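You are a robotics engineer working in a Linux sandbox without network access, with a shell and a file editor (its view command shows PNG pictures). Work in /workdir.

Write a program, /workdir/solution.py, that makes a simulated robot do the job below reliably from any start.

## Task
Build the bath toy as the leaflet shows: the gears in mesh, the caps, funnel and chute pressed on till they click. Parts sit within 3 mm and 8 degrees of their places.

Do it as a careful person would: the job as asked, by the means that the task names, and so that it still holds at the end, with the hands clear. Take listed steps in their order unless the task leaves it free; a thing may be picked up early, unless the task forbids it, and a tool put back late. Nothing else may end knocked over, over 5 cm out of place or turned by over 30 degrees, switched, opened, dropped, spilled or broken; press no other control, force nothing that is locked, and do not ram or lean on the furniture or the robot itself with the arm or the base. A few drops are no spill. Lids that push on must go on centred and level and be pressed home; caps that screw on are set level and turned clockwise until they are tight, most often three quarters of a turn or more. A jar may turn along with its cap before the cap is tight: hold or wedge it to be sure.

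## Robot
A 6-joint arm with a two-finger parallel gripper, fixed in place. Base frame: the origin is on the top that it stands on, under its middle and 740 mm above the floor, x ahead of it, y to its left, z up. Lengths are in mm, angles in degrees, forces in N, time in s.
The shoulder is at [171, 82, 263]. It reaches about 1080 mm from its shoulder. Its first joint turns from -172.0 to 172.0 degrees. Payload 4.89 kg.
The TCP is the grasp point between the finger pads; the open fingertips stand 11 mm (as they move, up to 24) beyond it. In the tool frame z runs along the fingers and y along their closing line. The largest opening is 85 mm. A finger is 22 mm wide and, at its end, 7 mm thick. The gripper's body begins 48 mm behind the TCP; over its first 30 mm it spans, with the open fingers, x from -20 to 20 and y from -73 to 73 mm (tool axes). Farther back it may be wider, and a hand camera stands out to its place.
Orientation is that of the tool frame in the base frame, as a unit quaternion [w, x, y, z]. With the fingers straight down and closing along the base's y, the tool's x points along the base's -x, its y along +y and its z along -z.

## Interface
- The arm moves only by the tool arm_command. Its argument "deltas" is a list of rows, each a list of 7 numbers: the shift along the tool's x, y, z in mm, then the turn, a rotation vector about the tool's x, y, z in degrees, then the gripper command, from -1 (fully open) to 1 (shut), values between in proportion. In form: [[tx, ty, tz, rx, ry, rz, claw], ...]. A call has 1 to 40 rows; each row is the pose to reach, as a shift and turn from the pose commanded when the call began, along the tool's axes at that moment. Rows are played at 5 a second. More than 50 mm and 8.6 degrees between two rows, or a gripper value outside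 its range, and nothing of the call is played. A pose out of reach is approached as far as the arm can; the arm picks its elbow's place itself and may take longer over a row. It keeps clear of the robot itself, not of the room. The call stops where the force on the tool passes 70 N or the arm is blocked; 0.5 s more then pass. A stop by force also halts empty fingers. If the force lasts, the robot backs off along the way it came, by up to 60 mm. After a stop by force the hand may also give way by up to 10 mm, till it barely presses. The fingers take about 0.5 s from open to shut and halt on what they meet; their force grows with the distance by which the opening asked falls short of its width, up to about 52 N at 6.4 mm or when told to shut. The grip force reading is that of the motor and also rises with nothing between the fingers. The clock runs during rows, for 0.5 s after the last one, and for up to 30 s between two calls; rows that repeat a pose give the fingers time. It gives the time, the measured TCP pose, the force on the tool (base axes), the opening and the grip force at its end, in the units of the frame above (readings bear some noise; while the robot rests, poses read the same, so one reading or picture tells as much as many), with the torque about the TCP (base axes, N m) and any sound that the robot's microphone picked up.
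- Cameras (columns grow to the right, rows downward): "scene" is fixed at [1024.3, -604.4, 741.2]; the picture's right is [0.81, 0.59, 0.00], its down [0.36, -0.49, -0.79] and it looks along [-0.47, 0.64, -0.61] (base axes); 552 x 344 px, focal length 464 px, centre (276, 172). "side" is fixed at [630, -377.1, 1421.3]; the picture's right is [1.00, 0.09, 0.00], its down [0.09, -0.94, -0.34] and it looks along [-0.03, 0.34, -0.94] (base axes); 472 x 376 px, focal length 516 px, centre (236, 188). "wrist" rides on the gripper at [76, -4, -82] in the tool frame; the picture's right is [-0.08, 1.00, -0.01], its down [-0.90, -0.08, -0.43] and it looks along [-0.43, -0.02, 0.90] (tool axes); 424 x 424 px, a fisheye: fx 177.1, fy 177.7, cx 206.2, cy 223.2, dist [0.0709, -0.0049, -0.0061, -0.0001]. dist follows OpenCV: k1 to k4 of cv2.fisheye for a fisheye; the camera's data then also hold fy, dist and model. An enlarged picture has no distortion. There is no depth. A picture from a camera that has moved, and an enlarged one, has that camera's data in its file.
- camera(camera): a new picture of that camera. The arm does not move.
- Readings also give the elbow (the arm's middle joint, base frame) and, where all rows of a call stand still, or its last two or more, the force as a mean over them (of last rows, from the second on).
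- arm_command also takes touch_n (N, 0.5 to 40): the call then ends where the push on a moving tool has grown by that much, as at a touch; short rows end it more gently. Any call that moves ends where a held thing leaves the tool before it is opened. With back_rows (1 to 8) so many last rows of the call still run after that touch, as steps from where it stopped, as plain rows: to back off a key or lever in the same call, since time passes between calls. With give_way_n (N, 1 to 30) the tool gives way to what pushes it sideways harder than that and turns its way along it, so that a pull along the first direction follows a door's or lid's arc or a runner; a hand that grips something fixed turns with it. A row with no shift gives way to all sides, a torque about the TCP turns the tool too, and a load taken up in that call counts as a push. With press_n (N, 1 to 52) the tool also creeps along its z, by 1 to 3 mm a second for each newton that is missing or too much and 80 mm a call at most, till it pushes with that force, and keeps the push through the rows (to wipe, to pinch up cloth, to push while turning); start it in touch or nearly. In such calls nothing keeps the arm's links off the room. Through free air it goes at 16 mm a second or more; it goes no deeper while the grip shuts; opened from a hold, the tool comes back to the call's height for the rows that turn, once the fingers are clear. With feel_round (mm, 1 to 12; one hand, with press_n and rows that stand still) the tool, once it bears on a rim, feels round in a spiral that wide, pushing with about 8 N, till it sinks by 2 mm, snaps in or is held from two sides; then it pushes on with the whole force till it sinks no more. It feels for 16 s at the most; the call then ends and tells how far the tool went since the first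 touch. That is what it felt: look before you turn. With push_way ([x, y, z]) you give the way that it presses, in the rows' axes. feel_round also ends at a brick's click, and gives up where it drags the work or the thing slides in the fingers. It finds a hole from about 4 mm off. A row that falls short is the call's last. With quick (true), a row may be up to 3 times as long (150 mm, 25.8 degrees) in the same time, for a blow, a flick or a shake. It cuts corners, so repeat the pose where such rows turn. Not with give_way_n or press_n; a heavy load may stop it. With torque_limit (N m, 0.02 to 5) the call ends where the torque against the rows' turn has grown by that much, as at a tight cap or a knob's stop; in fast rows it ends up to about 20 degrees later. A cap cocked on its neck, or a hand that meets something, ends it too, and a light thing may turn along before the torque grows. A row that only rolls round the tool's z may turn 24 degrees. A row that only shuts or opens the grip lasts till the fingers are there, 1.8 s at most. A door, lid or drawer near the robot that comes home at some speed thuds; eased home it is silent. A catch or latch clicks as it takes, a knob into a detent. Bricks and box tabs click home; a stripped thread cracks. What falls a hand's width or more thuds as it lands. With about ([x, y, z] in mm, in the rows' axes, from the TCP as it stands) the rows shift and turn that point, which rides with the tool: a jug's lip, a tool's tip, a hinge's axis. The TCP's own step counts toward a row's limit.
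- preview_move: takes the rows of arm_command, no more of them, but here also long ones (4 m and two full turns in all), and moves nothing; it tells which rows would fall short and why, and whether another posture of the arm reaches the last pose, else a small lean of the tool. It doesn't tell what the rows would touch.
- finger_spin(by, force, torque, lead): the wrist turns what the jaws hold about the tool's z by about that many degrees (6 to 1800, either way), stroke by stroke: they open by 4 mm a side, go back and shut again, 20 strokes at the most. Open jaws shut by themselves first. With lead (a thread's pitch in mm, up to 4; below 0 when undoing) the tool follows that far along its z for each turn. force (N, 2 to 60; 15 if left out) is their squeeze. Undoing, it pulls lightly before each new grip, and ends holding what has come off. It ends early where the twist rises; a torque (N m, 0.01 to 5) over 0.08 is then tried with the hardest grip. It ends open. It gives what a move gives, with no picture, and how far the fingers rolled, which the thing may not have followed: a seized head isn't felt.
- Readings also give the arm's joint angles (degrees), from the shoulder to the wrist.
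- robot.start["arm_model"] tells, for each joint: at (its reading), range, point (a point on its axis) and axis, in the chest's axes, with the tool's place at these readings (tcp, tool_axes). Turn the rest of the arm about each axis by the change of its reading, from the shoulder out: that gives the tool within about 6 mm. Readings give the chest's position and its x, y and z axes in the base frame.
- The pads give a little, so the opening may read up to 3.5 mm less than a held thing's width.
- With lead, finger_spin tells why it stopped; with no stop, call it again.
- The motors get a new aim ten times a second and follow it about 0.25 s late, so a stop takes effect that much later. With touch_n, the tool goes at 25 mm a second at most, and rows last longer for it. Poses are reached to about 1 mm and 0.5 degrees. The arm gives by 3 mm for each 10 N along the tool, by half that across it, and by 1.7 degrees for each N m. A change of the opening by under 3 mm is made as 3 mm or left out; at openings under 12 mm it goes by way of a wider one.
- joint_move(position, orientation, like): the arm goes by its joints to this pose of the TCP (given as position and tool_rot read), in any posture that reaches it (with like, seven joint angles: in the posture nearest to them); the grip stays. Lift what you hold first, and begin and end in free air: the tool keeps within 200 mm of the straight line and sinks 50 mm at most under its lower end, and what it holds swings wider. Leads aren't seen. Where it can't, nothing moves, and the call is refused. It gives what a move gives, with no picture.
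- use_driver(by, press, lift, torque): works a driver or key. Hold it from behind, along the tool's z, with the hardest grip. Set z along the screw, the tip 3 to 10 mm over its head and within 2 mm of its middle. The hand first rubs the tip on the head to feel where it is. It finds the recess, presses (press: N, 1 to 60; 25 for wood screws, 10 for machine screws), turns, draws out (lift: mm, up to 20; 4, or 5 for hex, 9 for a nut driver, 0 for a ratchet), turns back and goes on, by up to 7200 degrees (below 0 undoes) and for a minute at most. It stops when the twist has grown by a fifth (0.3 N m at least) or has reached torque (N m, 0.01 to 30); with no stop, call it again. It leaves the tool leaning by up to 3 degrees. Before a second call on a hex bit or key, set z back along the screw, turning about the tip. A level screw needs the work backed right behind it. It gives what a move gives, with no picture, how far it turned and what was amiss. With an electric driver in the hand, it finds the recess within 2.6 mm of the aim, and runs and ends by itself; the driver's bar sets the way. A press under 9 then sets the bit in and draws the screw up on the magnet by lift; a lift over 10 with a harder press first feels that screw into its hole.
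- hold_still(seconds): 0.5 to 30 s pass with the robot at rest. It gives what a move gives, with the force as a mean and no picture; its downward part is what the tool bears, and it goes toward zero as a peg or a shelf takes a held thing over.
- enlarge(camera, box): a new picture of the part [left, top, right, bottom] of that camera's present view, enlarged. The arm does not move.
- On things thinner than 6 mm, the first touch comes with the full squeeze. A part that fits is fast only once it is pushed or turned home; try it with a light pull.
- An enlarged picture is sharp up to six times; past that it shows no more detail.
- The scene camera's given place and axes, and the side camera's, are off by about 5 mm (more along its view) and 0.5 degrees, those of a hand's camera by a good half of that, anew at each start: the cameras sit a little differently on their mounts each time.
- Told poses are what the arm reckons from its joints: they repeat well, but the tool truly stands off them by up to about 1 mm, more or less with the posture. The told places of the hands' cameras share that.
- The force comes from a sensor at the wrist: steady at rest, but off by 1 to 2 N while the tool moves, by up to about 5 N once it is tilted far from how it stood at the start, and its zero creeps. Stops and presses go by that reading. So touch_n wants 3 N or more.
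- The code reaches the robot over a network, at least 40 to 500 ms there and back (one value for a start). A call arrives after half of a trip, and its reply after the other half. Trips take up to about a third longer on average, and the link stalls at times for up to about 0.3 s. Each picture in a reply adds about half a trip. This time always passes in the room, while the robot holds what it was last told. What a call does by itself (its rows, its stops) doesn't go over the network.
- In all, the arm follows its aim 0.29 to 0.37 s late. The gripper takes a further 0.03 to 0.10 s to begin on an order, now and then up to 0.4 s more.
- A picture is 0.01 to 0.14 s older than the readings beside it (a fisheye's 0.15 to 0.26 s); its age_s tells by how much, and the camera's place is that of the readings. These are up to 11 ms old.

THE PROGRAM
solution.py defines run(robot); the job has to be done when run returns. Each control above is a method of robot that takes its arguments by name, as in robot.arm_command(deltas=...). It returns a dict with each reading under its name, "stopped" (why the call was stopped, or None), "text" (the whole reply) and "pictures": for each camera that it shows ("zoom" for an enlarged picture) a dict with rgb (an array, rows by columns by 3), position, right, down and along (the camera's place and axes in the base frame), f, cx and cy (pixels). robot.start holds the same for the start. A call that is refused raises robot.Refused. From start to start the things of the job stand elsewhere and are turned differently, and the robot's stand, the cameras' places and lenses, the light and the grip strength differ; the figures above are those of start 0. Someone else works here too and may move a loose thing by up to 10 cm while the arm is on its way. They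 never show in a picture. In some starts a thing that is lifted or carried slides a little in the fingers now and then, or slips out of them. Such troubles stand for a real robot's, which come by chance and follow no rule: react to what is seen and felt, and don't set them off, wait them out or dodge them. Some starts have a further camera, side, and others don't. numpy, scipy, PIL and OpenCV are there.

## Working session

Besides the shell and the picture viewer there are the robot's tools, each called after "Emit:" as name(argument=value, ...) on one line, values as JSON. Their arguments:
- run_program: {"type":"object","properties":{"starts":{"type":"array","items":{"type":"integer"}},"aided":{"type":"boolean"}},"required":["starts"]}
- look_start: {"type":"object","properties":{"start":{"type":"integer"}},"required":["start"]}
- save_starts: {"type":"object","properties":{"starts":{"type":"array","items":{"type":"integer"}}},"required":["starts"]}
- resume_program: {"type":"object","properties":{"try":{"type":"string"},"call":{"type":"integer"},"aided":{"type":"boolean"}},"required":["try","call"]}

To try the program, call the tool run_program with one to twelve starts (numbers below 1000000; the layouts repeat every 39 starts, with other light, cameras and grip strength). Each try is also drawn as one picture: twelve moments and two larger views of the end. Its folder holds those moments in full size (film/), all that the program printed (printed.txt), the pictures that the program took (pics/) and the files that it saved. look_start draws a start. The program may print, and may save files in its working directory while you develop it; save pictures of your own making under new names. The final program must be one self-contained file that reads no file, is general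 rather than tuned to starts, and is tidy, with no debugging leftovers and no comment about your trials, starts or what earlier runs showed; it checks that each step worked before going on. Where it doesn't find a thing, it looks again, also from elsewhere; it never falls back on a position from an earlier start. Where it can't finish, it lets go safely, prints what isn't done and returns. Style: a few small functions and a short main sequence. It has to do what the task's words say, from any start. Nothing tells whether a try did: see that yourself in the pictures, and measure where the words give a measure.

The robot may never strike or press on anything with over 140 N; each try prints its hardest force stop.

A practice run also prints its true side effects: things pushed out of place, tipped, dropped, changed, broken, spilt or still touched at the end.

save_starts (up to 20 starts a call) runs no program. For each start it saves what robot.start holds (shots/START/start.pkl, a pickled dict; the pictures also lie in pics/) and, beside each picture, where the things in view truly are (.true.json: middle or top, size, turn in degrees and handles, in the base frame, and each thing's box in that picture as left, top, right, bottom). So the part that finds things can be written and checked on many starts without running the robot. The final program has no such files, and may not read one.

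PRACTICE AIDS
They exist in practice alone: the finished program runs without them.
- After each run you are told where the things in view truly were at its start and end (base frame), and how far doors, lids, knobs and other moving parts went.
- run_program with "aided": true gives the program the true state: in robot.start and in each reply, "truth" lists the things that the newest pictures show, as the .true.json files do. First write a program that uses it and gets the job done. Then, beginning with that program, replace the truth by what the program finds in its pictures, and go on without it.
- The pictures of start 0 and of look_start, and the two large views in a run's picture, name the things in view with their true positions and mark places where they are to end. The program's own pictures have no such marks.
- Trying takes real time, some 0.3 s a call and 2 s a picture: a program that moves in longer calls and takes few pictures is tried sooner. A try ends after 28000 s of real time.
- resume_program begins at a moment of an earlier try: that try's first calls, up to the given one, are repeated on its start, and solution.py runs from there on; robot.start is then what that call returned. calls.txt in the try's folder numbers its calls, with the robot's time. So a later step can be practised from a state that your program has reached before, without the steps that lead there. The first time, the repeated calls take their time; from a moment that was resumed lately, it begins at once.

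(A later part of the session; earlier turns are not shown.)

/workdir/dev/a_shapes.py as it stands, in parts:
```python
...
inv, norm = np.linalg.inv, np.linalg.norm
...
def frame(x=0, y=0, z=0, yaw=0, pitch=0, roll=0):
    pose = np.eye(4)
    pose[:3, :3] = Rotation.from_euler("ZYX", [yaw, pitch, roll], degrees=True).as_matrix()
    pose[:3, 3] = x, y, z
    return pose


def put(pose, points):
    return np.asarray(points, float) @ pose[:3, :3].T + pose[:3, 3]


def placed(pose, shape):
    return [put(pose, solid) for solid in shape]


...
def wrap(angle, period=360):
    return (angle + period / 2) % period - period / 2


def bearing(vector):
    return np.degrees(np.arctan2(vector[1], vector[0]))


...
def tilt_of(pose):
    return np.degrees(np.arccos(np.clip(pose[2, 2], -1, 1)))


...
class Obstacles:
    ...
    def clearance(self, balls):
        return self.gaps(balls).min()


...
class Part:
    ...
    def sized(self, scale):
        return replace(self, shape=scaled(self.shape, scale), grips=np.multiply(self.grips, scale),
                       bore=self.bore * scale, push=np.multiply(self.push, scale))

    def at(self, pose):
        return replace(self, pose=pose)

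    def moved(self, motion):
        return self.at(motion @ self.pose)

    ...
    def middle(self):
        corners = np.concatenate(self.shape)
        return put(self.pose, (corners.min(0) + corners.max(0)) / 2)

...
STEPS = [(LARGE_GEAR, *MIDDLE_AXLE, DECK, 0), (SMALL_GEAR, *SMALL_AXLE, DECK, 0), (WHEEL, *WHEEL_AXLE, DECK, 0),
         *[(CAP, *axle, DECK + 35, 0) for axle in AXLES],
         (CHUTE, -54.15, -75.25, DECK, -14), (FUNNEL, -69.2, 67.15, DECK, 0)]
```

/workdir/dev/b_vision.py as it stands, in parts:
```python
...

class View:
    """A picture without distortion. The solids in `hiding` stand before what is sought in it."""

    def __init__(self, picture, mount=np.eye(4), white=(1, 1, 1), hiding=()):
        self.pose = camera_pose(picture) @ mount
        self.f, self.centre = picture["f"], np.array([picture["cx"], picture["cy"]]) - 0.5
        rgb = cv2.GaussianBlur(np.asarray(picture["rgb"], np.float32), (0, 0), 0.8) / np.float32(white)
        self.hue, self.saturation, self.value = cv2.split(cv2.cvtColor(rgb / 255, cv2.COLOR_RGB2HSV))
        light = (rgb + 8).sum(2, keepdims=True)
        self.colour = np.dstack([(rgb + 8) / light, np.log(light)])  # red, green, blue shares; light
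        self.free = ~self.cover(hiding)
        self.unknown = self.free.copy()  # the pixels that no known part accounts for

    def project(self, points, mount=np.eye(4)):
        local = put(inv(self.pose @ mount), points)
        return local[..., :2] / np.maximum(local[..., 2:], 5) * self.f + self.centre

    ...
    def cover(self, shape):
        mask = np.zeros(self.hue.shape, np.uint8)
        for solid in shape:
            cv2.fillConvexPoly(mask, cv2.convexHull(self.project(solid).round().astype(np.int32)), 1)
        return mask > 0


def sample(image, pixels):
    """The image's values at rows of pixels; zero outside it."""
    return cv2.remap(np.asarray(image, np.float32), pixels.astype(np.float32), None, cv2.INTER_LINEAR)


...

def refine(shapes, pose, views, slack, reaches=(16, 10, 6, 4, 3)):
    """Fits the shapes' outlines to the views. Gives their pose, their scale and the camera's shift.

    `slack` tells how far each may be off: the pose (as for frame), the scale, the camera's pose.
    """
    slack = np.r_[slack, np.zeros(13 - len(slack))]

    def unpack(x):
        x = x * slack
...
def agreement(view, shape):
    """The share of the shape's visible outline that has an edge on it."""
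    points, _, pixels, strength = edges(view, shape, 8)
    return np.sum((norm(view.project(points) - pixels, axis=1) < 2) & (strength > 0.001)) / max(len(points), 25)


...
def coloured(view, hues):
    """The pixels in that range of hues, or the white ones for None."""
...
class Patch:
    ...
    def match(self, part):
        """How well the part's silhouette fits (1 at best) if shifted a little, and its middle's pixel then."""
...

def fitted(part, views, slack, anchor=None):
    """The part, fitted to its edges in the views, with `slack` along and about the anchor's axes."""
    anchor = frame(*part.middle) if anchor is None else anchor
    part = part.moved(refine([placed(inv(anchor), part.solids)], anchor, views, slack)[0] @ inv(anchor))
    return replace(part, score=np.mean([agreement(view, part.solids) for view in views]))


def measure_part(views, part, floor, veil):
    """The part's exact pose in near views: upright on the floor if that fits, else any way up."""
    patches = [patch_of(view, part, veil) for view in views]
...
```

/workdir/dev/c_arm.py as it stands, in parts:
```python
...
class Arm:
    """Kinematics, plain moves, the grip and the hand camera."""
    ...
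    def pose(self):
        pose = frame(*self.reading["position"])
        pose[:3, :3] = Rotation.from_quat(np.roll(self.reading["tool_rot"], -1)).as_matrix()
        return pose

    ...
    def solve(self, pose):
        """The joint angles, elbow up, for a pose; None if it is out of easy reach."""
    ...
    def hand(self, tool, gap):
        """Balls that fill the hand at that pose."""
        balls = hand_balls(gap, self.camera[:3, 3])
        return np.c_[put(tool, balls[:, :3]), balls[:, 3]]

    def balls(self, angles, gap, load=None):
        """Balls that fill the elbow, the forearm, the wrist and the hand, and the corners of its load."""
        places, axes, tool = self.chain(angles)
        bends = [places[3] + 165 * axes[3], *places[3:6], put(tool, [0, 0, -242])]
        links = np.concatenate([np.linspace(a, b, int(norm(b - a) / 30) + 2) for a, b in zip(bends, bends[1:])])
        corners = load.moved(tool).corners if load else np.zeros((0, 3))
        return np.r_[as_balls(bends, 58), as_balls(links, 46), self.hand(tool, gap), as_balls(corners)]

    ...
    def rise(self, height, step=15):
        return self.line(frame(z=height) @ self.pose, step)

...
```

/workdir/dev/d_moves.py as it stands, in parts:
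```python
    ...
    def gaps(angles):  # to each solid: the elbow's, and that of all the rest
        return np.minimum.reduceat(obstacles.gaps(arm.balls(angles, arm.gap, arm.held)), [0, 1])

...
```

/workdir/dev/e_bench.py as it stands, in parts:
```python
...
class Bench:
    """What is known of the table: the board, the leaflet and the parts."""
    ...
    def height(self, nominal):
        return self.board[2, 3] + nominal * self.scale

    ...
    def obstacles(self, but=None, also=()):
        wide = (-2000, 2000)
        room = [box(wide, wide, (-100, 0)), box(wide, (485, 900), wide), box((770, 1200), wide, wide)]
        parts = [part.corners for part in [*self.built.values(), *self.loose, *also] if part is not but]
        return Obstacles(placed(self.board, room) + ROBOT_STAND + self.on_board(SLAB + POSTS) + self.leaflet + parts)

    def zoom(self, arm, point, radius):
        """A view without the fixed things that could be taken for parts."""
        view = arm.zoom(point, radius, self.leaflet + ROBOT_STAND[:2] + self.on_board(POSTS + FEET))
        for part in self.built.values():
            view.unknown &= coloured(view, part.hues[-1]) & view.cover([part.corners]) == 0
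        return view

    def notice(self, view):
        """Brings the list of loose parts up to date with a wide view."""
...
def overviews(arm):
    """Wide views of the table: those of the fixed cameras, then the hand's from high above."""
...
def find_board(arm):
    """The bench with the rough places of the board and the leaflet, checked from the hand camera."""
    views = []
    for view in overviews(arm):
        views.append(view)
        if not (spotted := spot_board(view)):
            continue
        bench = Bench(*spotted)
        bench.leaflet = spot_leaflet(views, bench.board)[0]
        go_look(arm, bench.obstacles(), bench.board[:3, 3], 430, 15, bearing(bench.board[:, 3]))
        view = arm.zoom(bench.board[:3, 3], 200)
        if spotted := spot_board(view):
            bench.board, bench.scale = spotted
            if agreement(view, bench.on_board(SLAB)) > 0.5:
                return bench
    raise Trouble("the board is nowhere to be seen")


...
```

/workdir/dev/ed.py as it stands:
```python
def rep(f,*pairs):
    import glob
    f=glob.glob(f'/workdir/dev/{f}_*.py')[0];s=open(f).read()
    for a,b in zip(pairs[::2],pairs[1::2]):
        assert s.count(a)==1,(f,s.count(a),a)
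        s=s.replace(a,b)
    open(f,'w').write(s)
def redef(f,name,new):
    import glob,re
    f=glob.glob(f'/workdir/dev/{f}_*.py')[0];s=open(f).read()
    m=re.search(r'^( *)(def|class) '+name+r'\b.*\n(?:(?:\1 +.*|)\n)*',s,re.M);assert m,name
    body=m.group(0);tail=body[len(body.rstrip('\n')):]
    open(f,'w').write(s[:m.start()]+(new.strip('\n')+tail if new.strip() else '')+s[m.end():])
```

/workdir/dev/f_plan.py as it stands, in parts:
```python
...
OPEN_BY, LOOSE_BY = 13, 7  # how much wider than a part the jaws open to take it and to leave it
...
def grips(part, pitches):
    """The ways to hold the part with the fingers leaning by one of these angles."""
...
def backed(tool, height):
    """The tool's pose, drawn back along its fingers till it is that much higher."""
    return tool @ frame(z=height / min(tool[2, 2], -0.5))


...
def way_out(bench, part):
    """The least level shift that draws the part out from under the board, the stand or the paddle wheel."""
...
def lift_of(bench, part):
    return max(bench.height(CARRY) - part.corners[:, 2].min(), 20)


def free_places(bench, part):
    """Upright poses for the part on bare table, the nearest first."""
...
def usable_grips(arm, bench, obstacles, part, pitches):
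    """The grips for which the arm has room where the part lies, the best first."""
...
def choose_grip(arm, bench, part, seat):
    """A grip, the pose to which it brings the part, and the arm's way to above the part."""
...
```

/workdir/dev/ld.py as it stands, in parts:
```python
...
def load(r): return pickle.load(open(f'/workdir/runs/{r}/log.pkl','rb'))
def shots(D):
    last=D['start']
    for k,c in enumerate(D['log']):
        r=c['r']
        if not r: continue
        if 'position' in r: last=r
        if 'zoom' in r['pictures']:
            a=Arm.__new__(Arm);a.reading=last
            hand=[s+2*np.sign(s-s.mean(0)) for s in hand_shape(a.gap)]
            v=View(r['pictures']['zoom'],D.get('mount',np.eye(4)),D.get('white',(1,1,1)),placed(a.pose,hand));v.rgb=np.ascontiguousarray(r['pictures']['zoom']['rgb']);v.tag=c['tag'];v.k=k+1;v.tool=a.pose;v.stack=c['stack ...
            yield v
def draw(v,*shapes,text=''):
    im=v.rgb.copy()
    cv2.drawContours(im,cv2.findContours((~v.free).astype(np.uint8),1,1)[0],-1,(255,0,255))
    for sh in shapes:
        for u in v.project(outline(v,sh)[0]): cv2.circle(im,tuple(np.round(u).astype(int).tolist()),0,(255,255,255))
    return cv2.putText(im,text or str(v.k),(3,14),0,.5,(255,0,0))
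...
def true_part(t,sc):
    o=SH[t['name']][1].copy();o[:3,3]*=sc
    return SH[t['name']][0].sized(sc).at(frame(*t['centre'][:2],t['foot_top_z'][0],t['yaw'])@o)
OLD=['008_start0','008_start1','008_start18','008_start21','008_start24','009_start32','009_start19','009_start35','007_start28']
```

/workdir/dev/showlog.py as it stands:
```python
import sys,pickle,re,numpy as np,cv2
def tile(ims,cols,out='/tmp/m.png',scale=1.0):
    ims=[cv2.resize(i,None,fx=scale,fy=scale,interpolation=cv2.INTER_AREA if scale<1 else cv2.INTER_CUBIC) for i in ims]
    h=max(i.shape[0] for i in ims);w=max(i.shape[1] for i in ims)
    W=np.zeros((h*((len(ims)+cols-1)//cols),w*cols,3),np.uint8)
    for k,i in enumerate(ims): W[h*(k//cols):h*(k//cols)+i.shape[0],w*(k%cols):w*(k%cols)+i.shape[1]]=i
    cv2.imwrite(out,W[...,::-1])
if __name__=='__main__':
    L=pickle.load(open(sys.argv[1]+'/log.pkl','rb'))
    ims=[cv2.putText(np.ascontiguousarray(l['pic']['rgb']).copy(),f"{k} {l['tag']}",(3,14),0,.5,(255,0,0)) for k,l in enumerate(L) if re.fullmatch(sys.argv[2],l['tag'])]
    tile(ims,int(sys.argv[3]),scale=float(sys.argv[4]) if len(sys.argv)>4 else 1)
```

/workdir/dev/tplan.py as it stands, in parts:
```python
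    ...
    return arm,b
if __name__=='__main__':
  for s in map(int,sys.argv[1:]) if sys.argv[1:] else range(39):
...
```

```bash
cd /workdir && cat >> dev/ld.py <<'E'
class _R:
    def preview_move(s,**k): return {}
def things(D,k):
    out={}
    for c in D['log'][:k]:
        t=c['r'] and c['r'].get('truth')
        if t: out=t['things'] if isinstance(t,dict) else t
    return out
def state(D,k,nbuilt):
    r=_R();r.start=D['start'];arm=Arm(r);arm.jaws=lambda g:0;arm.mount=D['mount'];arm.white=D['white']
    arm.reading=[c['r'] for c in D['log'][:k] if c['r'] and 'joint angles' in c['r']][-1]
    b=Bench(D['board'],D['scale']);b.leaflet=D['leaflet']
    for st in STEPS[:nbuilt]:
        kind,*place,yaw=st;b.built[st]=kind.sized(b.scale).at(b.board@frame(*np.multiply(place,b.scale),yaw))
    return arm,b
E
grep -n -B14 -A3 "chute can't" runs/019_start11/trace.txt | head -22 | cut -c1-220; cat > /tmp/v5.py <<'E'
exec(open('/workdir/dev/ld.py').read())
D=load('019_start11')
arm,b=state(D,400,6)
T=things(D,1);print([(t['name'],t['centre'],t['yaw']) for t in T])
p=true_part([t for t in T if 'chute' in t['name']][0],b.scale);b.loose=[p];print(p.pose[:3,3],p.middle)
kind,*place,yaw=STEPS[6];seat=b.board@frame(*np.multiply(place,b.scale),yaw)
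O=b.obstacles(but=p)
print(way_out(b,p)[:3,3],len(free_places(b,p)))
G=list(usable_grips(arm,b,O,p,range(-60,61,12)));print(len(G),[round(g.cost) for g in G])
for g in grips(p,range(-72,73,12)):
    tool=p.pose@g.tool
    room=O.clearance(arm.hand(tool,g.width+OPEN_BY))
    if room>0.5 and g.cost<30:
        lo,hi=arm.solve(tool),arm.solve(backed(tool,lift_of(b,p)))
        print(g.cost,round(180-tilt_of(tool)),round(room,1),lo,hi,lo is not None and O.clearance(arm.balls(lo,30)).round(1),hi is not None and O.clearance(arm.balls(hi,30)).round(1))
E
python3 /tmp/v5.py
```

```text
439-    #476 t580.7 play<follow<go_look n20  p[352.9, -237.7, 210.7] f[0.4, -0.3, 0.5] g84.7  
440-    #477 t585.5 play<follow<go_look n20  p[256.7, -165.5, 213.9] f[0.1, 0.1, 0.1] g84.7  
441-    #478 t589.0 play<follow<go_look n14  p[219.1, -118.7, 182.8] f[0.5, 0.1, 0.6] g84.7  
442-    #480 pic zoom<scan
443-    loose [('funnel', 0.92, 416.0, -54.0), ('chute', 0.86, 216.0, -101.0), ('funnel', 0.6, 447.0, -315.0)]
444-    #482 t595.1 play<follow<go_look n20  p[270.1, -116.4, 207.4] f[-0.1, 0.0, -0.1] g84.7  
445-    #483 t599.8 play<follow<go_look n20  p[337.3, -95.0, 168.7] f[-0.4, -0.3, 1.3] g84.7  
446-    #484 t600.7 play<follow<go_look n1  p[335.4, -94.2, 137.5] f[-0.5, -0.2, 0.7] g84.7  
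447-    #486 pic zoom<find_part
448-    #488 t603.7 play<follow<go_look n5  p[283.3, -94.8, 122.9] f[-0.8, -1.0, 0.0] g84.7  
449-    #490 pic zoom<find_part
450-    upright 0.9 [223.6 -92.3  -4.4] 0.89 [223.8 -92.6  -3.3]
451-  found chute [ 216.6 -100.9   11.6] tilt 0 score 0.89
452-    #491 t606.8 play<jaws<choose_grip n3  p[283.2, -94.7, 122.6] f[-1.3, -0.9, -0.1] g31.4  
453:Trying again: the chute can't be gripped where it lies
454-    #492 t621.5 play<jaws<release n3  p[283.2, -94.7, 122.6] f[-1.5, -0.8, 0.2] g39.6  
455-    #493 t623.0 play<line<rise n4  p[283.0, -94.1, 183.0] f[-2.0, -0.8, -1.1] g39.6  
456-    #494 t624.7 play<jaws<release n3  p[283.0, -94.1, 182.8] f[-2.3, -1.0, -0.8] g85.1  
--
460-STEP chute
461-    #500 t630.4 play<follow<go_look n9  p[390.5, -299.8, 144.8] f[0.0, 0.4, 0.5] g85.1  
462-    #502 pic inspect<add_part
[('paddle wheel', [749.0, -491.0, 13.0], 146.0), ('large gear', [364.0, -423.0, 13.0], 136.0), ('small gear', [687.0, -344.0, 13.0], 152.0), ('hub cap', [335.0, -186.0, 4.0], -153.0), ('hub cap', [572.0, -699.0, 4.0], 61.0), ('hub cap', [547.0, -548.0, 4.0], -21.0), ('toy funnel', [416.0, -54.0, 11.0], -130.0), ('water chute', [213.0, -101.0, 10.0], 153.0)]
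[223.3  -91.85  -5.  ] [ 216.11 -100.12    9.96]
[0. 0. 0.] 6
159 [8, 8, 12, 12, 12, 12, 12, 12, 16, 16, 16, 16, 16, 16, 16, 16, 16, 16, 16, 20, 20, 20, 20, 20, 20, 20, 20, 24, 24, 24, 24, 24, 28, 28, 28, 28, 28, 32, 32, 32, 32, 32, 32, 32, 32, 32, 32, 32, 32, 36, 36, 36, 36, 36, 36, 36, 36, 36, 36, 36, 36, 36, 36, 36, 36, 36, 40, 40, 40, 40, 40, 40, 40, 40, 40, 40, 40, 40, 40, 40, 40, 36, 44, 44, 44, 44, 44, 44, 44, 44, 44, 44, 44, 44, 40, 40, 48, 48, 48, 48, 52, 48, 48, 48, 52, 52, 56, 52, 56, 52, 56, 56, 56, 52, 56, 56, 52, 52, 52, 52, 56, 56, 56, 56, 60, 56, 56, 60, 60, 56, 56, 60, 60, 60, 60, 60, 60, 60, 60, 60, 60, 64, 64, 64, 64, 64, 64, 64, 64, 60, 60, 68, 68, 68, 68, 64, 64, 64, 64]
16.0 48 1.6 [-58.91  26.63   0.   140.06 120.1  103.21 167.8 ] None 1.6 False
20.0 48 1.6 [-58.71  26.84   0.   139.41 119.62 103.06 167.94] None 1.6 False
20.0 48 1.6 [-59.11  26.43   0.   140.71 120.59 103.36 167.65] None 1.6 False
12.0 36 8.8 [-61.26  19.33   0.   148.63 133.67 101.74 163.37] [-57.54   7.27   0.   134.08 106.49  99.63 166.48] 8.7 85.1
16.0 36 8.8 [-61.01  19.55   0.   147.98 133.2  101.6  163.58] [-57.38   7.76   0.   133.47 106.34  99.54 166.62] 8.7 88.1
16.0 36 8.8 [-61.53  19.11   0.   149.28 134.15 101.89 163.14] [-57.72   6.77   0.   134.69 106.62  99.73 166.34] 8.7 82.0
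28.0 26 5.6 [-74.07  13.34   0.   157.32 145.08  94.19 150.01] [-72.57  -5.61   0.   145.35 114.07  93.54 151.37] 5.6 41.2
8.0 24 8.6 [-64.87  13.91   0.   157.51 149.26  99.47 157.99] [-61.5   -5.84   0.   145.81 117.32  98.19 161.14] 8.5 60.7
12.0 24 8.6 [-64.51  14.12   0.   156.85 148.75  99.34 158.32] [-61.24  -5.18   0.   145.24 117.38  98.09 161.38] 8.5 63.7
12.0 24 8.6 None [-61.77  -6.52   0.   146.37 117.25  98.29 160.89] False 57.3
28.0 26 5.6 [-55.42  16.05   0.   156.89 151.98 105.54 166.34] None 5.6 False
24.0 16 4.4 None [-81.63 -21.49   0.   155.68 118.61  90.09 140.44] False 0.1
28.0 16 5.0 None [-80.96 -20.41   0.   155.2  119.2   89.91 141.07] False 4.7
28.0 16 1.4 None [-82.31 -22.61   0.   156.17 117.98  90.27 139.77] False -2.6
4.0 12 8.2 None [-67.94 -21.48   0.   156.57 124.35  95.41 153.56] False -5.7
8.0 12 8.2 None [-67.47 -20.38   0.   156.06 124.9   95.32 154.02] False -0.9
8.0 12 8.2 None [-68.42 -22.62   0.   157.07 123.75  95.5  153.09] False -7.0
24.0 16 5.0 None [-52.98 -17.1    0.   155.7  128.92 102.26 168.  ] False 7.5
28.0 16 5.0 None [-52.78 -16.18   0.   155.2  129.3  102.23 168.2 ] False 11.9
28.0 16 5.0 None [-53.19 -18.06   0.   156.2  128.5  102.3  167.79] False 3.2
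0.0 0 1.5 None None False False
4.0 0 4.5 None None False False
20.0 10 4.3 None None False False
24.0 10 4.3 None None False False
24.0 10 4.3 None None False False
28.0 16 1.6 None None False False
24.0 16 5.0 None [-52.95 -17.09   0.   155.7  128.92 102.25 -11.96] False 7.6
28.0 16 5.0 None [-53.16 -18.05   0.   156.2  128.51 102.29 -12.17] False 3.2
28.0 16 5.0 None [-52.75 -16.17   0.   155.2  129.3  102.22 -11.76] False 11.9
4.0 12 6.2 None [-67.91 -21.48   0.   156.56 124.35  95.4  -26.4 ] False -5.7
8.0 12 6.2 None [-68.39 -22.62   0.   157.06 123.75  95.49 -26.88] False -7.0
8.0 12 6.2 None [-67.44 -20.38   0.   156.06 124.9   95.31 -25.94] False -0.9
24.0 16 3.6 None [-81.6  -21.5    0.   155.68 118.6   90.08 -39.54] False 0.1
28.0 16 1.7 None [-82.29 -22.62   0.   156.17 117.97  90.26 -40.2 ] False -2.6
28.0 16 3.6 None [-80.94 -20.42   0.   155.2  119.19  89.9  -38.9 ] False 4.7
28.0 26 5.6 [-55.39  16.06   0.   156.89 151.97 105.53 -13.63] [-49.95  -3.77   0.   144.98 118.92 103.52  -8.4 ] 5.6 69.5
8.0 24 8.6 [-64.84  13.91   0.   157.51 149.25  99.46 -21.99] [-61.47  -5.84   0.   145.81 117.32  98.18 -18.84] 8.5 60.7
12.0 24 8.6 None [-61.74  -6.52   0.   146.37 117.24  98.28 -19.09] False 57.3
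12.0 24 8.6 [-64.48  14.12   0.   156.85 148.75  99.32 -21.65] [-61.21  -5.18   0.   145.24 117.38  98.08 -18.59] 8.5 63.7
28.0 26 5.6 [-74.04  13.33   0.   157.32 145.07  94.18 -29.97] [-72.54  -5.62   0.   145.35 114.06  93.53 -28.61] 5.6 41.2
12.0 36 8.8 [-61.24  19.32   0.   148.63 133.66 101.73 -16.61] [-57.52   7.27   0.   134.08 106.48  99.62 -13.5 ] 8.7 85.1
16.0 36 8.8 [-61.5   19.1    0.   149.28 134.14 101.88 -16.83] [-57.7    6.77   0.   134.69 106.62  99.72 -13.64] 8.7 82.0
16.0 36 8.8 [-60.98  19.55   0.   147.98 133.2  101.59 -16.39] [-57.35   7.76   0.   133.47 106.34  99.53 -13.36] 8.7 88.1
16.0 48 8.7 [-58.88  26.63   0.   140.06 120.1  103.19 -12.19] [-54.74  20.12   0.   120.5   93.44 100.17  -9.3 ] 8.6 90.1
20.0 48 8.7 [-59.09  26.43   0.   140.7  120.58 103.34 -12.33] [-54.86  19.7    0.   121.16  93.7  100.25  -9.38] 8.6 92.5
20.0 48 8.7 [-58.68  26.84   0.   139.41 119.62 103.05 -12.05] [-54.63  20.53   0.   119.84  93.18 100.08  -9.22] 8.6 89.7
20.0 60 5.3 [-57.37  34.76   0.   131.89 107.68 104.13  -8.36] [-52.46  34.35   0.   102.43  77.28  99.91  -5.79] 5.3 52.8
24.0 60 5.3 [-57.54  34.58   0.   132.54 108.18 104.27  -8.45] [-52.55  33.96   0.   103.17  77.64  99.98  -5.84] 5.3 54.9
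24.0 60 5.3 [-57.21  34.93   0.   131.23 107.18 103.99  -8.27] [-52.38  34.74   0.   101.69  76.92  99.84  -5.75] 5.3 51.0
20.0 48 16.5 [-58.91  23.6    0.   140.01 117.02 103.21 167.8 ] None 16.5 False
24.0 48 16.5 [-58.71  23.85   0.   139.36 116.59 103.06 167.94] None 16.5 False
24.0 48 16.5 [-59.11  23.35   0.   140.66 117.46 103.35 167.65] None 16.5 False
16.0 36 23.7 [-61.26  15.58   0.   148.38 129.68 101.74 163.37] [-57.54   5.14   0.   133.21 103.48  99.63 166.48] 23.6 85.1
20.0 36 23.7 [-61.01  15.88   0.   147.74 129.29 101.6  163.58] [-57.38   5.65   0.   132.6  103.37  99.54 166.62] 23.6 88.1
20.0 36 23.7 [-61.53  15.28   0.   149.03 130.07 101.89 163.14] [-57.72   4.62   0.   133.81 103.59  99.73 166.34] 23.6 82.0
12.0 24 23.6 [-64.87   8.79   0.   157.07 143.7   99.47 157.99] [-61.5   -8.47   0.   144.64 113.52  98.19 161.14] 23.5 60.7
16.0 24 23.6 [-64.51   9.14   0.   156.43 143.35  99.34 158.32] [-61.24  -7.78   0.   144.08 113.63  98.09 161.38] 23.5 63.7
16.0 24 23.6 [-65.24   8.43   0.   157.72 144.05  99.61 157.64] [-61.77  -9.18   0.   145.18 113.4   98.29 160.89] 21.9 57.6
28.0 16 4.4 None [-81.63 -24.64   0.   154.11 113.89  90.09 140.43] False 12.3
8.0 12 15.3 None [-67.94 -24.79   0.   154.99 119.46  95.41 153.56] False 8.0
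12.0 12 18.3 None [-67.48 -23.67   0.   154.52 120.07  95.32 154.02] False 8.0
12.0 12 12.3 None [-68.43 -25.96   0.   155.46 118.81  95.5  153.08] False 7.9
28.0 16 19.9 None [-52.98 -20.53   0.   154.25 124.03 102.26 168.  ] False 8.4
4.0 0 1.5 None None False False
8.0 0 4.5 None None False False
24.0 10 12.1 None None False False
28.0 10 15.1 None None False False
28.0 10 9.1 None None False False
28.0 16 15.1 None [-52.95 -20.52   0.   154.25 124.04 102.25 -11.97] False 8.5
8.0 12 12.9 None [-67.91 -24.79   0.   154.99 119.46  95.4  -26.41] False 8.0
12.0 12 8.9 None [-68.39 -25.95   0.   155.46 118.81  95.49 -26.88] False 7.9
12.0 12 16.9 None [-67.44 -23.67   0.   154.52 120.07  95.31 -25.95] False 8.0
28.0 16 4.8 None [-81.6  -24.65   0.   154.11 113.88  90.08 -39.54] False 12.3
12.0 24 23.6 [-64.84   8.78   0.   157.07 143.69  99.46 -21.99] [-61.47  -8.47   0.   144.63 113.51  98.18 -18.84] 23.5 60.7
16.0 24 23.6 [-65.21   8.43   0.   157.72 144.04  99.6  -22.33] [-61.74  -9.18   0.   145.18 113.39  98.28 -19.09] 21.9 57.6
16.0 24 23.6 [-64.48   9.14   0.   156.42 143.34  99.32 -21.65] [-61.21  -7.78   0.   144.08 113.62  98.08 -18.59] 23.5 63.7
16.0 36 23.7 [-61.24  15.58   0.   148.38 129.67 101.73 -16.61] [-57.52   5.14   0.   133.21 103.48  99.62 -13.5 ] 23.6 85.1
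20.0 36 23.7 [-61.5   15.28   0.   149.02 130.07 101.88 -16.83] [-57.7    4.62   0.   133.81 103.58  99.72 -13.64] 23.6 82.0
20.0 36 23.7 [-60.98  15.88   0.   147.74 129.28 101.59 -16.39] [-57.35   5.65   0.   132.6  103.37  99.53 -13.36] 23.6 88.1
20.0 48 23.7 [-58.88  23.6    0.   140.01 117.02 103.19 -12.19] [-54.74  18.35   0.   119.89  91.06 100.17  -9.3 ] 23.6 101.3
24.0 48 23.7 [-59.09  23.35   0.   140.66 117.45 103.34 -12.33] [-54.86  17.91   0.   120.54  91.29 100.25  -9.38] 23.6 101.3
24.0 48 23.7 [-58.68  23.85   0.   139.36 116.58 103.05 -12.05] [-54.63  18.78   0.   119.23  90.82 100.08  -9.22] 23.6 101.3
24.0 60 20.2 [-57.37  32.13   0.   132.06 105.22 104.13  -8.36] [-52.46  32.86   0.   102.05  75.42  99.91  -5.79] 20.2 63.0
28.0 60 20.2 [-57.54  31.93   0.   132.71 105.7  104.27  -8.45] [-52.55  32.46   0.   102.79  75.76  99.98  -5.84] 20.2 65.1
28.0 60 20.2 [-57.21  32.34   0.   131.4  104.75 103.99  -8.27] [-52.38  33.26   0.   101.32  75.07  99.84  -5.75] 20.2 61.2
```

```bash
cd /workdir && sed -i '/^G=list/,$d' /tmp/v5.py && cat >> /tmp/v5.py <<'E'
print('seat',seat[:3,3],bearing(seat[:,0]),b.scale)
for g in grips(p,[0]):
    tool=seat@g.tool;lo,hi=arm.solve(tool),arm.solve(backed(tool,72))
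    print(g.cost,O.gaps(arm.hand(tool,g.width+LOOSE_BY)).min(0).round(1)[-6:],lo is not None,hi is not None)
E
python3 /tmp/v5.py | tail -14
```

```text
[0. 0. 0.] 6
seat [ 400.86 -308.57   15.02] -73.12820048008587 1.0686518976130066
0.0 [15.2 80.2  1.1 20.9 73.5 11. ] True True
4.0 [17.2 82.2  1.  23.9 75.9 10.9] True True
4.0 [13.2 78.4  1.7 17.9 71.2 11.4] True True
0.0 [15.2 80.2  1.1 20.9 73.5 11. ] True True
4.0 [13.2 78.4  1.7 17.9 71.2 11.4] True True
4.0 [17.2 82.2  1.  23.9 75.9 10.9] True True
4.0 [24.8 82.   7.1 29.1 79.9 21.2] True True
8.0 [26.7 83.7  7.1 31.3 82.3 21.1] True True
8.0 [22.9 80.2  7.  26.9 77.6 21.6] True True
4.0 [24.8 82.   7.1 29.1 79.9 21.2] True True
8.0 [22.9 80.2  7.  26.9 77.6 21.6] True True
8.0 [26.7 83.7  7.1 31.3 82.3 21.1] True True
```

```bash
cd /workdir && sed -i '/^print(.seat/,$d' /tmp/v5.py && cat >> /tmp/v5.py <<'E'
arm,b=state(D,491,6);b.loose=[p]
print(choose_grip(arm,b,p,seat)[0].cost)
E
python3 /tmp/v5.py | tail -1
```

```text
8.0
```

```bash
cd /workdir && cat > /tmp/p1.py <<'E'
exec(open('/workdir/dev/ed.py').read())
rep('b','''        rgb = cv2.GaussianBlur(np.asarray(picture["rgb"], np.float32), (0, 0), 0.8) / np.float32(white)
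''','''        rgb = cv2.GaussianBlur(balanced(np.float32(picture["rgb"]), np.float32(white)), (0, 0), 0.8)
''','''class View:
''','''def balanced(rgb, white):
    """The picture without its colour cast. An overexposed channel counts as the pixel's brightest."""
    even, overexposed = rgb / white, np.clip((rgb - 246) / 6, 0, 1)
    return even + overexposed * (even.max(2, keepdims=True) - even)


class View:
''')
redef('b','fitted','''
def fitted(part, views, slack, anchor=None):
    """The part, fitted to far or to near edges in the views, with `slack` along and about the anchor's axes."""
    anchor, fits = frame(*part.middle) if anchor is None else anchor, []
    for reaches in ((16, 10, 6, 4, 3), (5, 4, 3)):
        fit = part.moved(refine([placed(inv(anchor), part.solids)], anchor, views, slack, reaches)[0] @ inv(anchor))
        fits.append(replace(fit, score=np.mean([agreement(view, fit.solids) for view in views])))
    return max(fits, key=lambda fit: fit.score)
''')
rep('b','slack, reaches=(16, 10, 6, 4, 3)):','slack, reaches):')
rep('e','''            view.unknown &= coloured(view, part.hues[-1]) & view.cover([part.corners]) == 0
''','''            hues = part.hues[0] and np.add(part.hues[0], (-20, 20))
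            view.unknown &= coloured(view, hues) & view.cover([part.corners]) == 0
''','''    views = []
    for view in overviews(arm):''','''    views = []
    arm.rise(max(350 - arm.pose[2, 3], 0))
    for view in overviews(arm):''')
E
python3 /tmp/p1.py; cat > dev/tscan.py <<'E'
"""replays scans: misses and false finds"""
exec(open('/workdir/dev/ld.py').read())
import builtins,multiprocessing as mp
NM={'paddle wheel':'paddle wheel','large gear':'large gear','small gear':'small gear','hub cap':'cap','toy funnel':'funnel','water chute':'chute'}
def built_at(D,run):
    import re
    n=-1;out={};prev=None;k=0;fail=False
    for l in open(f'/workdir/runs/{run}/trace.txt'):
        m=re.match(r' +#(\d+)',l)
        if m: out[int(m[1])]=max(n,0)
        if l.startswith('Trying'): fail=True
        if l.startswith('STEP'):
            n+=not fail;fail=False
    return out
def bview(arm,b,D,k):
    class Rb:
        def hold_still(s,**kw): pass
        def enlarge(s,**kw): return D['log'][k-1]['r']
    arm.robot=Rb();v=b.zoom(arm,put(arm.pose,[0,0,200]),50);v.rgb=np.ascontiguousarray(D['log'][k-1]['r']['pictures']['zoom']['rgb']);v.k=k
    return v
def one(run):
    global print
    print=lambda *a,**k:0
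    D=load(run);NB=built_at(D,run);n=0;miss=[];false=[];cnt=0
    for k,c in enumerate(D['log'],1):
        if c['name']!='enlarge' or 'scan' not in c['stack']: continue
        cnt+=1
        if cnt>40: break
        arm,b=state(D,k,NB[k]);v=bview(arm,b,D,k);b.notice(v)
        T=[t for t in things(D,k) if t['name'] in NM]
        for t in T:
            if t['foot_top_z'][0]>b.height(8): continue
            p=true_part(t,b.scale)
            if sample(v.free,v.project(p.corners)[None]).mean()>=0.9:
                n+=1
                if not any(q.name==p.name and norm((q.middle-p.middle)[:2])<15 for q in b.loose): miss.append((k,p.name))
        for q in b.loose:
            if not any(NM[t['name']]==q.name and norm(q.middle[:2]-t['centre'][:2])<30 for t in T+[t for t in things(D,1) if t['name'] in NM]): false.append((k,q.name,round(float(q.score),2),*put(inv(b.board),q.middle)[:2].round().astype(int).tolist()))
    return f'{run} n={n} miss {miss[:8]} {len(miss)} false {false[:6]} {len(false)}'
if __name__=='__main__':
    cv2.setNumThreads(1)
    runs=[r.split('/')[-1] for a in sys.argv[1:] for r in sorted(glob.glob(f'/workdir/runs/{a.replace(":","_start")}'+('' if ':' in a else '_start*')))]
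    for l in mp.Pool(4).imap(one,runs): builtins.print(l)
E
nproc; time OMP_NUM_THREADS=1 python3 dev/tscan.py 019
```

```text
2
019_start1 n=34 miss [(300, 'funnel'), (341, 'chute')] 2 false [] 0
019_start10 n=22 miss [] 0 false [] 0
019_start11 n=46 miss [(169, 'cap')] 1 false [(46, 'funnel', 0.63, 270, 124), (216, 'cap', 0.64, 276, -264), (263, 'cap', 0.43, -48, -121)] 3
019_start12 n=42 miss [(58, 'large gear'), (273, 'cap')] 2 false [(46, 'funnel', 0.82, 120, -18), (50, 'cap', 0.62, -249, -113), (58, 'funnel', 0.78, 123, -25), (360, 'cap', 0.49, -46, -107)] 4
019_start13 n=24 miss [] 0 false [] 0
019_start14 n=24 miss [] 0 false [] 0
019_start2 n=62 miss [] 0 false [(57, 'cap', 0.65, 52, -312), (241, 'cap', 0.62, 53, -314), (254, 'cap', 0.45, -665, -368), (309, 'cap', 0.52, -425, -252), (334, 'cap', 0.78, 21, 30)] 5
019_start4 n=22 miss [] 0 false [] 0
019_start5 n=21 miss [] 0 false [(61, 'cap', 0.77, 29, -366)] 1
019_start6 n=22 miss [] 0 false [(57, 'cap', 0.55, 22, -365), (141, 'cap', 0.64, -98, -363)] 2
019_start7 n=25 miss [] 0 false [(57, 'cap', 0.43, -250, -364)] 1
019_start9 n=22 miss [(49, 'small gear')] 1 false [(57, 'cap', 0.63, 23, -362)] 1
real	0m13.104s
user	0m24.975s
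sys	0m0.561s
```

```bash
cd /workdir && cat > dev/vs.py <<'E'
__name__='x'
exec(open('/workdir/dev/tscan.py').read())
ims=[]
for a in sys.argv[1].split(','):
    r,s,k=a.split(':');run=f'{r}_start{s}';k=int(k);D=load(run)
    arm,b=state(D,k,built_at(D,run)[k]);v=bview(arm,b,D,k);b.notice(v)
    ims.append(draw(v,*[p.solids for p in b.loose],text=a))
tile(ims,int(sys.argv[2]),scale=float(sys.argv[3]))
E
python3 dev/vs.py 019:12:58,019:12:46,019:1:300,019:1:341,019:9:49,019:11:169,019:11:46,019:2:334,019:5:61 3 0.8
```

```text
    loose [('paddle wheel', 0.97, 285.0, -295.0), ('funnel', 0.78, 545.0, -426.0)]
    loose [('cap', 0.83, 704.0, -268.0), ('funnel', 0.82, 550.0, -420.0), ('cap', 0.75, 716.0, -401.0)]
    loose [('cap', 0.87, 928.0, -150.0)]
    loose [('cap', 0.85, 314.0, -260.0), ('cap', 0.76, 392.0, -109.0)]
    loose [('paddle wheel', 0.97, 746.0, -519.0), ('large gear', 0.95, 582.0, -534.0)]
    loose [('paddle wheel', 0.98, 712.0, -417.0)]
    loose [('small gear', 0.8, 687.0, -344.0), ('funnel', 0.63, 744.0, -485.0)]
    loose [('cap', 0.95, 362.0, -560.0), ('cap', 0.78, 429.0, -426.0), ('cap', 0.76, 299.0, -449.0)]
    loose [('small gear', 0.86, 434.0, -181.0), ('cap', 0.77, 497.0, 200.0), ('cap', 0.7, 329.0, -276.0)]
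```

View /tmp/m.png

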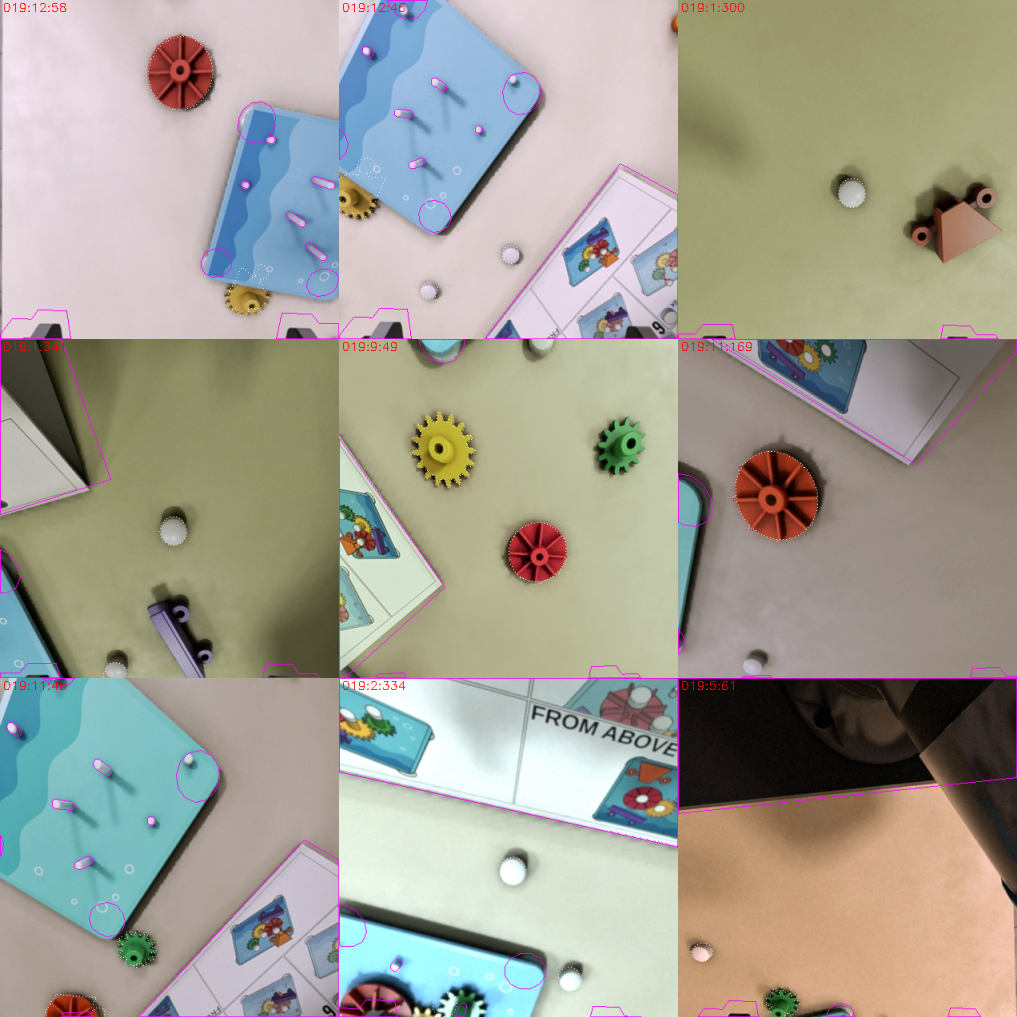

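```bash
cd /workdir && cat > dev/tcol.py <<'E'
__name__='x'
exec(open('/workdir/dev/tscan.py').read())
runs=[r.split('/')[-1] for a in sys.argv[1:] for r in sorted(glob.glob(f'/workdir/runs/{a}_start*'))]
for run in runs:
    D=load(run);NB=built_at(D,run);S={};tab=[]
    if 'board' not in D: continue
    for k,c in enumerate(D['log'],1):
        if c['name']!='enlarge' or 'scan' not in c['stack'] or len(tab)>16: continue
        arm,b=state(D,k,0);v=bview(arm,b,D,k)
        m=v.free&(abs(v.saturation-0.21)<0.15);tab.append([np.median(wrap(v.hue[m])),np.median(v.saturation[m])])
        for t in things(D,k):
            if t['name'] not in NM or t['foot_top_z'][0]>b.height(8): continue
            p=true_part(t,b.scale)
            if sample(v.free,v.project(p.corners)[None]).mean()>=0.9:
                m=cv2.erode(np.uint8(v.cover(p.solids)),np.ones((7,7)))>0
                if m.sum()>10: S.setdefault(p.name,[]).append(np.c_[(v.hue[m]+40)%360-40,v.saturation[m]][np.linspace(0,m.sum()-1,200).astype(int)])
    o=f'{run[4:]:8s} tab {np.median(tab,0)[0]:3.0f} {np.median(tab,0)[1]:.2f}'
    for n in ('paddle wheel','funnel','large gear','small gear','chute'):
        if n in S:
            a=np.concatenate(S[n]);h=np.percentile(a[:,0],[10,50,90]);s=np.percentile(a[:,1],[10,50])*100
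            o+=f' |{h[0]:4.0f}{h[1]:4.0f}{h[2]:4.0f} s{s[0]:2.0f} {s[1]:2.0f}'
        else: o+=' |'+' '*19
    if 'cap' in S: o+=' cap '+str(np.percentile(np.concatenate(S['cap'])[:,1],[50,80]).round(2))
    print(o)
E
python3 dev/tcol.py 013 018 019
```

```text
start0   tab  39 0.19 |   3   7   8 s76 90 |  25  32  35 s76 78 |  43  48 187 s37 77 | 117 123 125 s41 53 | 259 260 261 s56 58 cap [0.01 0.02]
start20  tab  48 0.11 |   7   8   8 s70 79 |  30  38  38 s71 77 |  50  54  68 s50 75 | 130 135 139 s34 56 | 261 263 263 s49 51 cap [0.01 0.01]
start3   tab  46 0.14 |  -9  -8  -6 s41 79 |  28  35  36 s55 64 |  44  50  51 s64 67 | 115 120 122 s44 48 | 267 269 273 s38 44 cap [0.01 0.03]
start35  tab  51 0.20 |   5   7   8 s76 85 |  23  32  35 s38 67 |  52  57  58 s65 68 | 129 134 135 s51 56 | 265 270 272 s36 46 cap [0.02 0.03]
start8   tab  57 0.16 |   0   1   2 s73 79 |  26  30  30 s81 83 |  40  45  46 s61 65 | 112 116 117 s48 55 | 264 266 267 s50 54 cap [0.01 0.01]
start0   tab  39 0.17 |   3   8   9 s80 92 |  25  32  35 s76 78 |  43  48 185 s37 77 | 117 123 124 s47 56 | 259 260 261 s55 58 cap [0.01 0.01]
start20  tab  48 0.13 |   6   8   8 s70 79 |  30  37  38 s70 77 |  51  54 211 s40 75 | 131 135 136 s53 58 | 261 263 264 s48 51 cap [0.01 0.02]
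start3   tab  46 0.14 |  -9  -8  -6 s41 79 |  29  35  35 s72 74 |  44  50  51 s64 68 | 115 121 122 s44 48 | 267 269 272 s37 44 cap [0.01 0.02]
start30  tab  39 0.14 |  -7  -6  -4 s61 70 |  17  23  23 s56 58 |  45  50  51 s78 83 | 125 129 130 s55 60 | 258 261 262 s47 54 cap [0.01 0.01]
start34  tab  60 0.13 |   0   1   2 s58 67 |  27  33  34 s60 64 |  40  45  46 s65 69 | 113 116 118 s53 57 | 263 264 266 s41 46 cap [0.02 0.04]
start35  tab  51 0.21 |   5   7   8 s76 86 |  25  35  35 s71 75 |  51  57  58 s65 69 | 129 134 135 s51 56 | 266 270 272 s36 46 cap [0.02 0.03]
start1   tab  55 0.26 |   0   2   2 s69 78 |  15  19  20 s40 66 |  38  41  43 s64 71 | 110 113 115 s57 62 | 256 259 264 s22 47 cap [0.02 0.06]
start10  tab  39 0.20 |  -8  -8  -7 s63 71 |  20  31  31 s69 74 |  46  50  51 s52 65 | 120 126 127 s47 50 | 262 263 264 s46 52 cap [0.02 0.05]
start11  tab  43 0.15 |   8  13  13 s77 89 |  19  26  28 s70 71 |  49  54  55 s73 77 | 129 131 132 s57 61 | 262 263 265 s44 47 cap [0.01 0.01]
start12  tab  48 0.10 |   4   5   6 s65 73 |  22  29  30 s71 73 |  43  47 165 s34 63 | 118 122 123 s45 49 | 260 262 262 s52 54 cap [0.   0.01]
start13  tab  48 0.16 |  -3  -2  -1 s53 73 |  19  24  25 s73 76 |  51  53  55 s67 70 | 129 134 135 s51 56 | 258 259 260 s53 56 cap [0.01 0.02]
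start14  tab  56 0.17 | -10  -9  -8 s71 80 |  17  24  25 s57 63 |  39  43  45 s63 75 | 114 117 118 s55 59 | 262 263 264 s46 49 cap [0.   0.01]
start2   tab  45 0.12 |   4   5   6 s68 77 |  28  33  33 s71 73 |  49  53  60 s72 76 | 129 133 135 s56 61 | 258 259 260 s51 53 cap [0.   0.01]
start4   tab  43 0.13 |   2   3   4 s73 81 |  22  27  28 s74 76 |  39  43  44 s53 64 | 109 113 115 s52 57 | 265 267 268 s51 53 cap [0.01 0.01]
start5   tab  48 0.24 |   6  11  11 s83 92 |  15  22  24 s71 74 |  46  50  53 s82 87 | 118 127 129 s59 64 | 261 262 264 s56 59 cap [0.01 0.02]
start6   tab  48 0.19 |   9  11  12 s76 84 |  22  27  27 s54 64 |  47  52  54 s71 76 | 127 131 132 s45 54 | 266 268 269 s46 51 cap [0.01 0.02]
start7   tab  43 0.16 |   5   9  10 s81 90 |  26  32  32 s74 78 |  41  45  46 s76 79 | 114 117 118 s56 59 | 262 264 265 s44 52 cap [0.01 0.03]
start9   tab  35 0.16 |  -5  -5  -4 s72 80 |  22  28  29 s82 84 |  45  49  50 s70 74 | 121 125 127 s38 54 | 261 264 264 s44 48 cap [0.03 0.03]
```

```bash
cd /workdir && grep -c "pressed True" runs/01[389]_*/trace.txt | tr '\n' ' '; grep "pressed False" runs/01[389]_*/trace.txt; grep -h "heard" runs/01[389]_*/trace.txt | sed -E "s/.* (play<[a-z_<]+) .*n[0-9]+ (\{'[a-z_]+': [0-9]+)?.*'heard': '([^']*)'.*/\1 \2 \3/" | sort | uniq -c | sort -rn | head -20;  grep -h TRUTH runs/019*/trace.txt | awk '{print $NF}' | sort | uniq -c
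```

```text
runs/013_start0/trace.txt:0 runs/013_start20/trace.txt:0 runs/013_start27/trace.txt:0 runs/013_start3/trace.txt:0 runs/013_start35/trace.txt:0 runs/013_start8/trace.txt:0 runs/018_start0/trace.txt:3 runs/018_start20/trace.txt:0 runs/018_start3/trace.txt:2 runs/018_start30/trace.txt:0 runs/018_start34/trace.txt:1 runs/018_start35/trace.txt:1 runs/019_start1/trace.txt:2 runs/019_start10/trace.txt:1 runs/019_start11/trace.txt:1 runs/019_start12/trace.txt:0 runs/019_start13/trace.txt:1 runs/019_start14/trace.txt:2 runs/019_start2/trace.txt:0 runs/019_start4/trace.txt:1 runs/019_start5/trace.txt:2 runs/019_start6/trace.txt:1 runs/019_start7/trace.txt:2 runs/019_start9/trace.txt:2      33 play<press<mount {'press_n': 24 snap
     14 play<press<press_home {'press_n': 35 snap
     12 play<press<mount {'press_n': 18 snap
     11 play<press<press_home {'press_n': 28 snap
      8 play<line<lower {'touch_n': 6 snap
      4 play<slip_on<mount {'press_n': 9 snap
      4 play<press<mount {'press_n': 12 snap
      4 play<jaws<release  snap
      4 heard: snap
      2 play<press<mount {'press_n': 10 snap
      1 play<press<press_home {'press_n': 52 snap
      1 play<press<press_home {'press_n': 20 snap
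      1 play<line<rise  pop
      1 play<follow<bring  thud
     74 0
     12 1
      5 2
```

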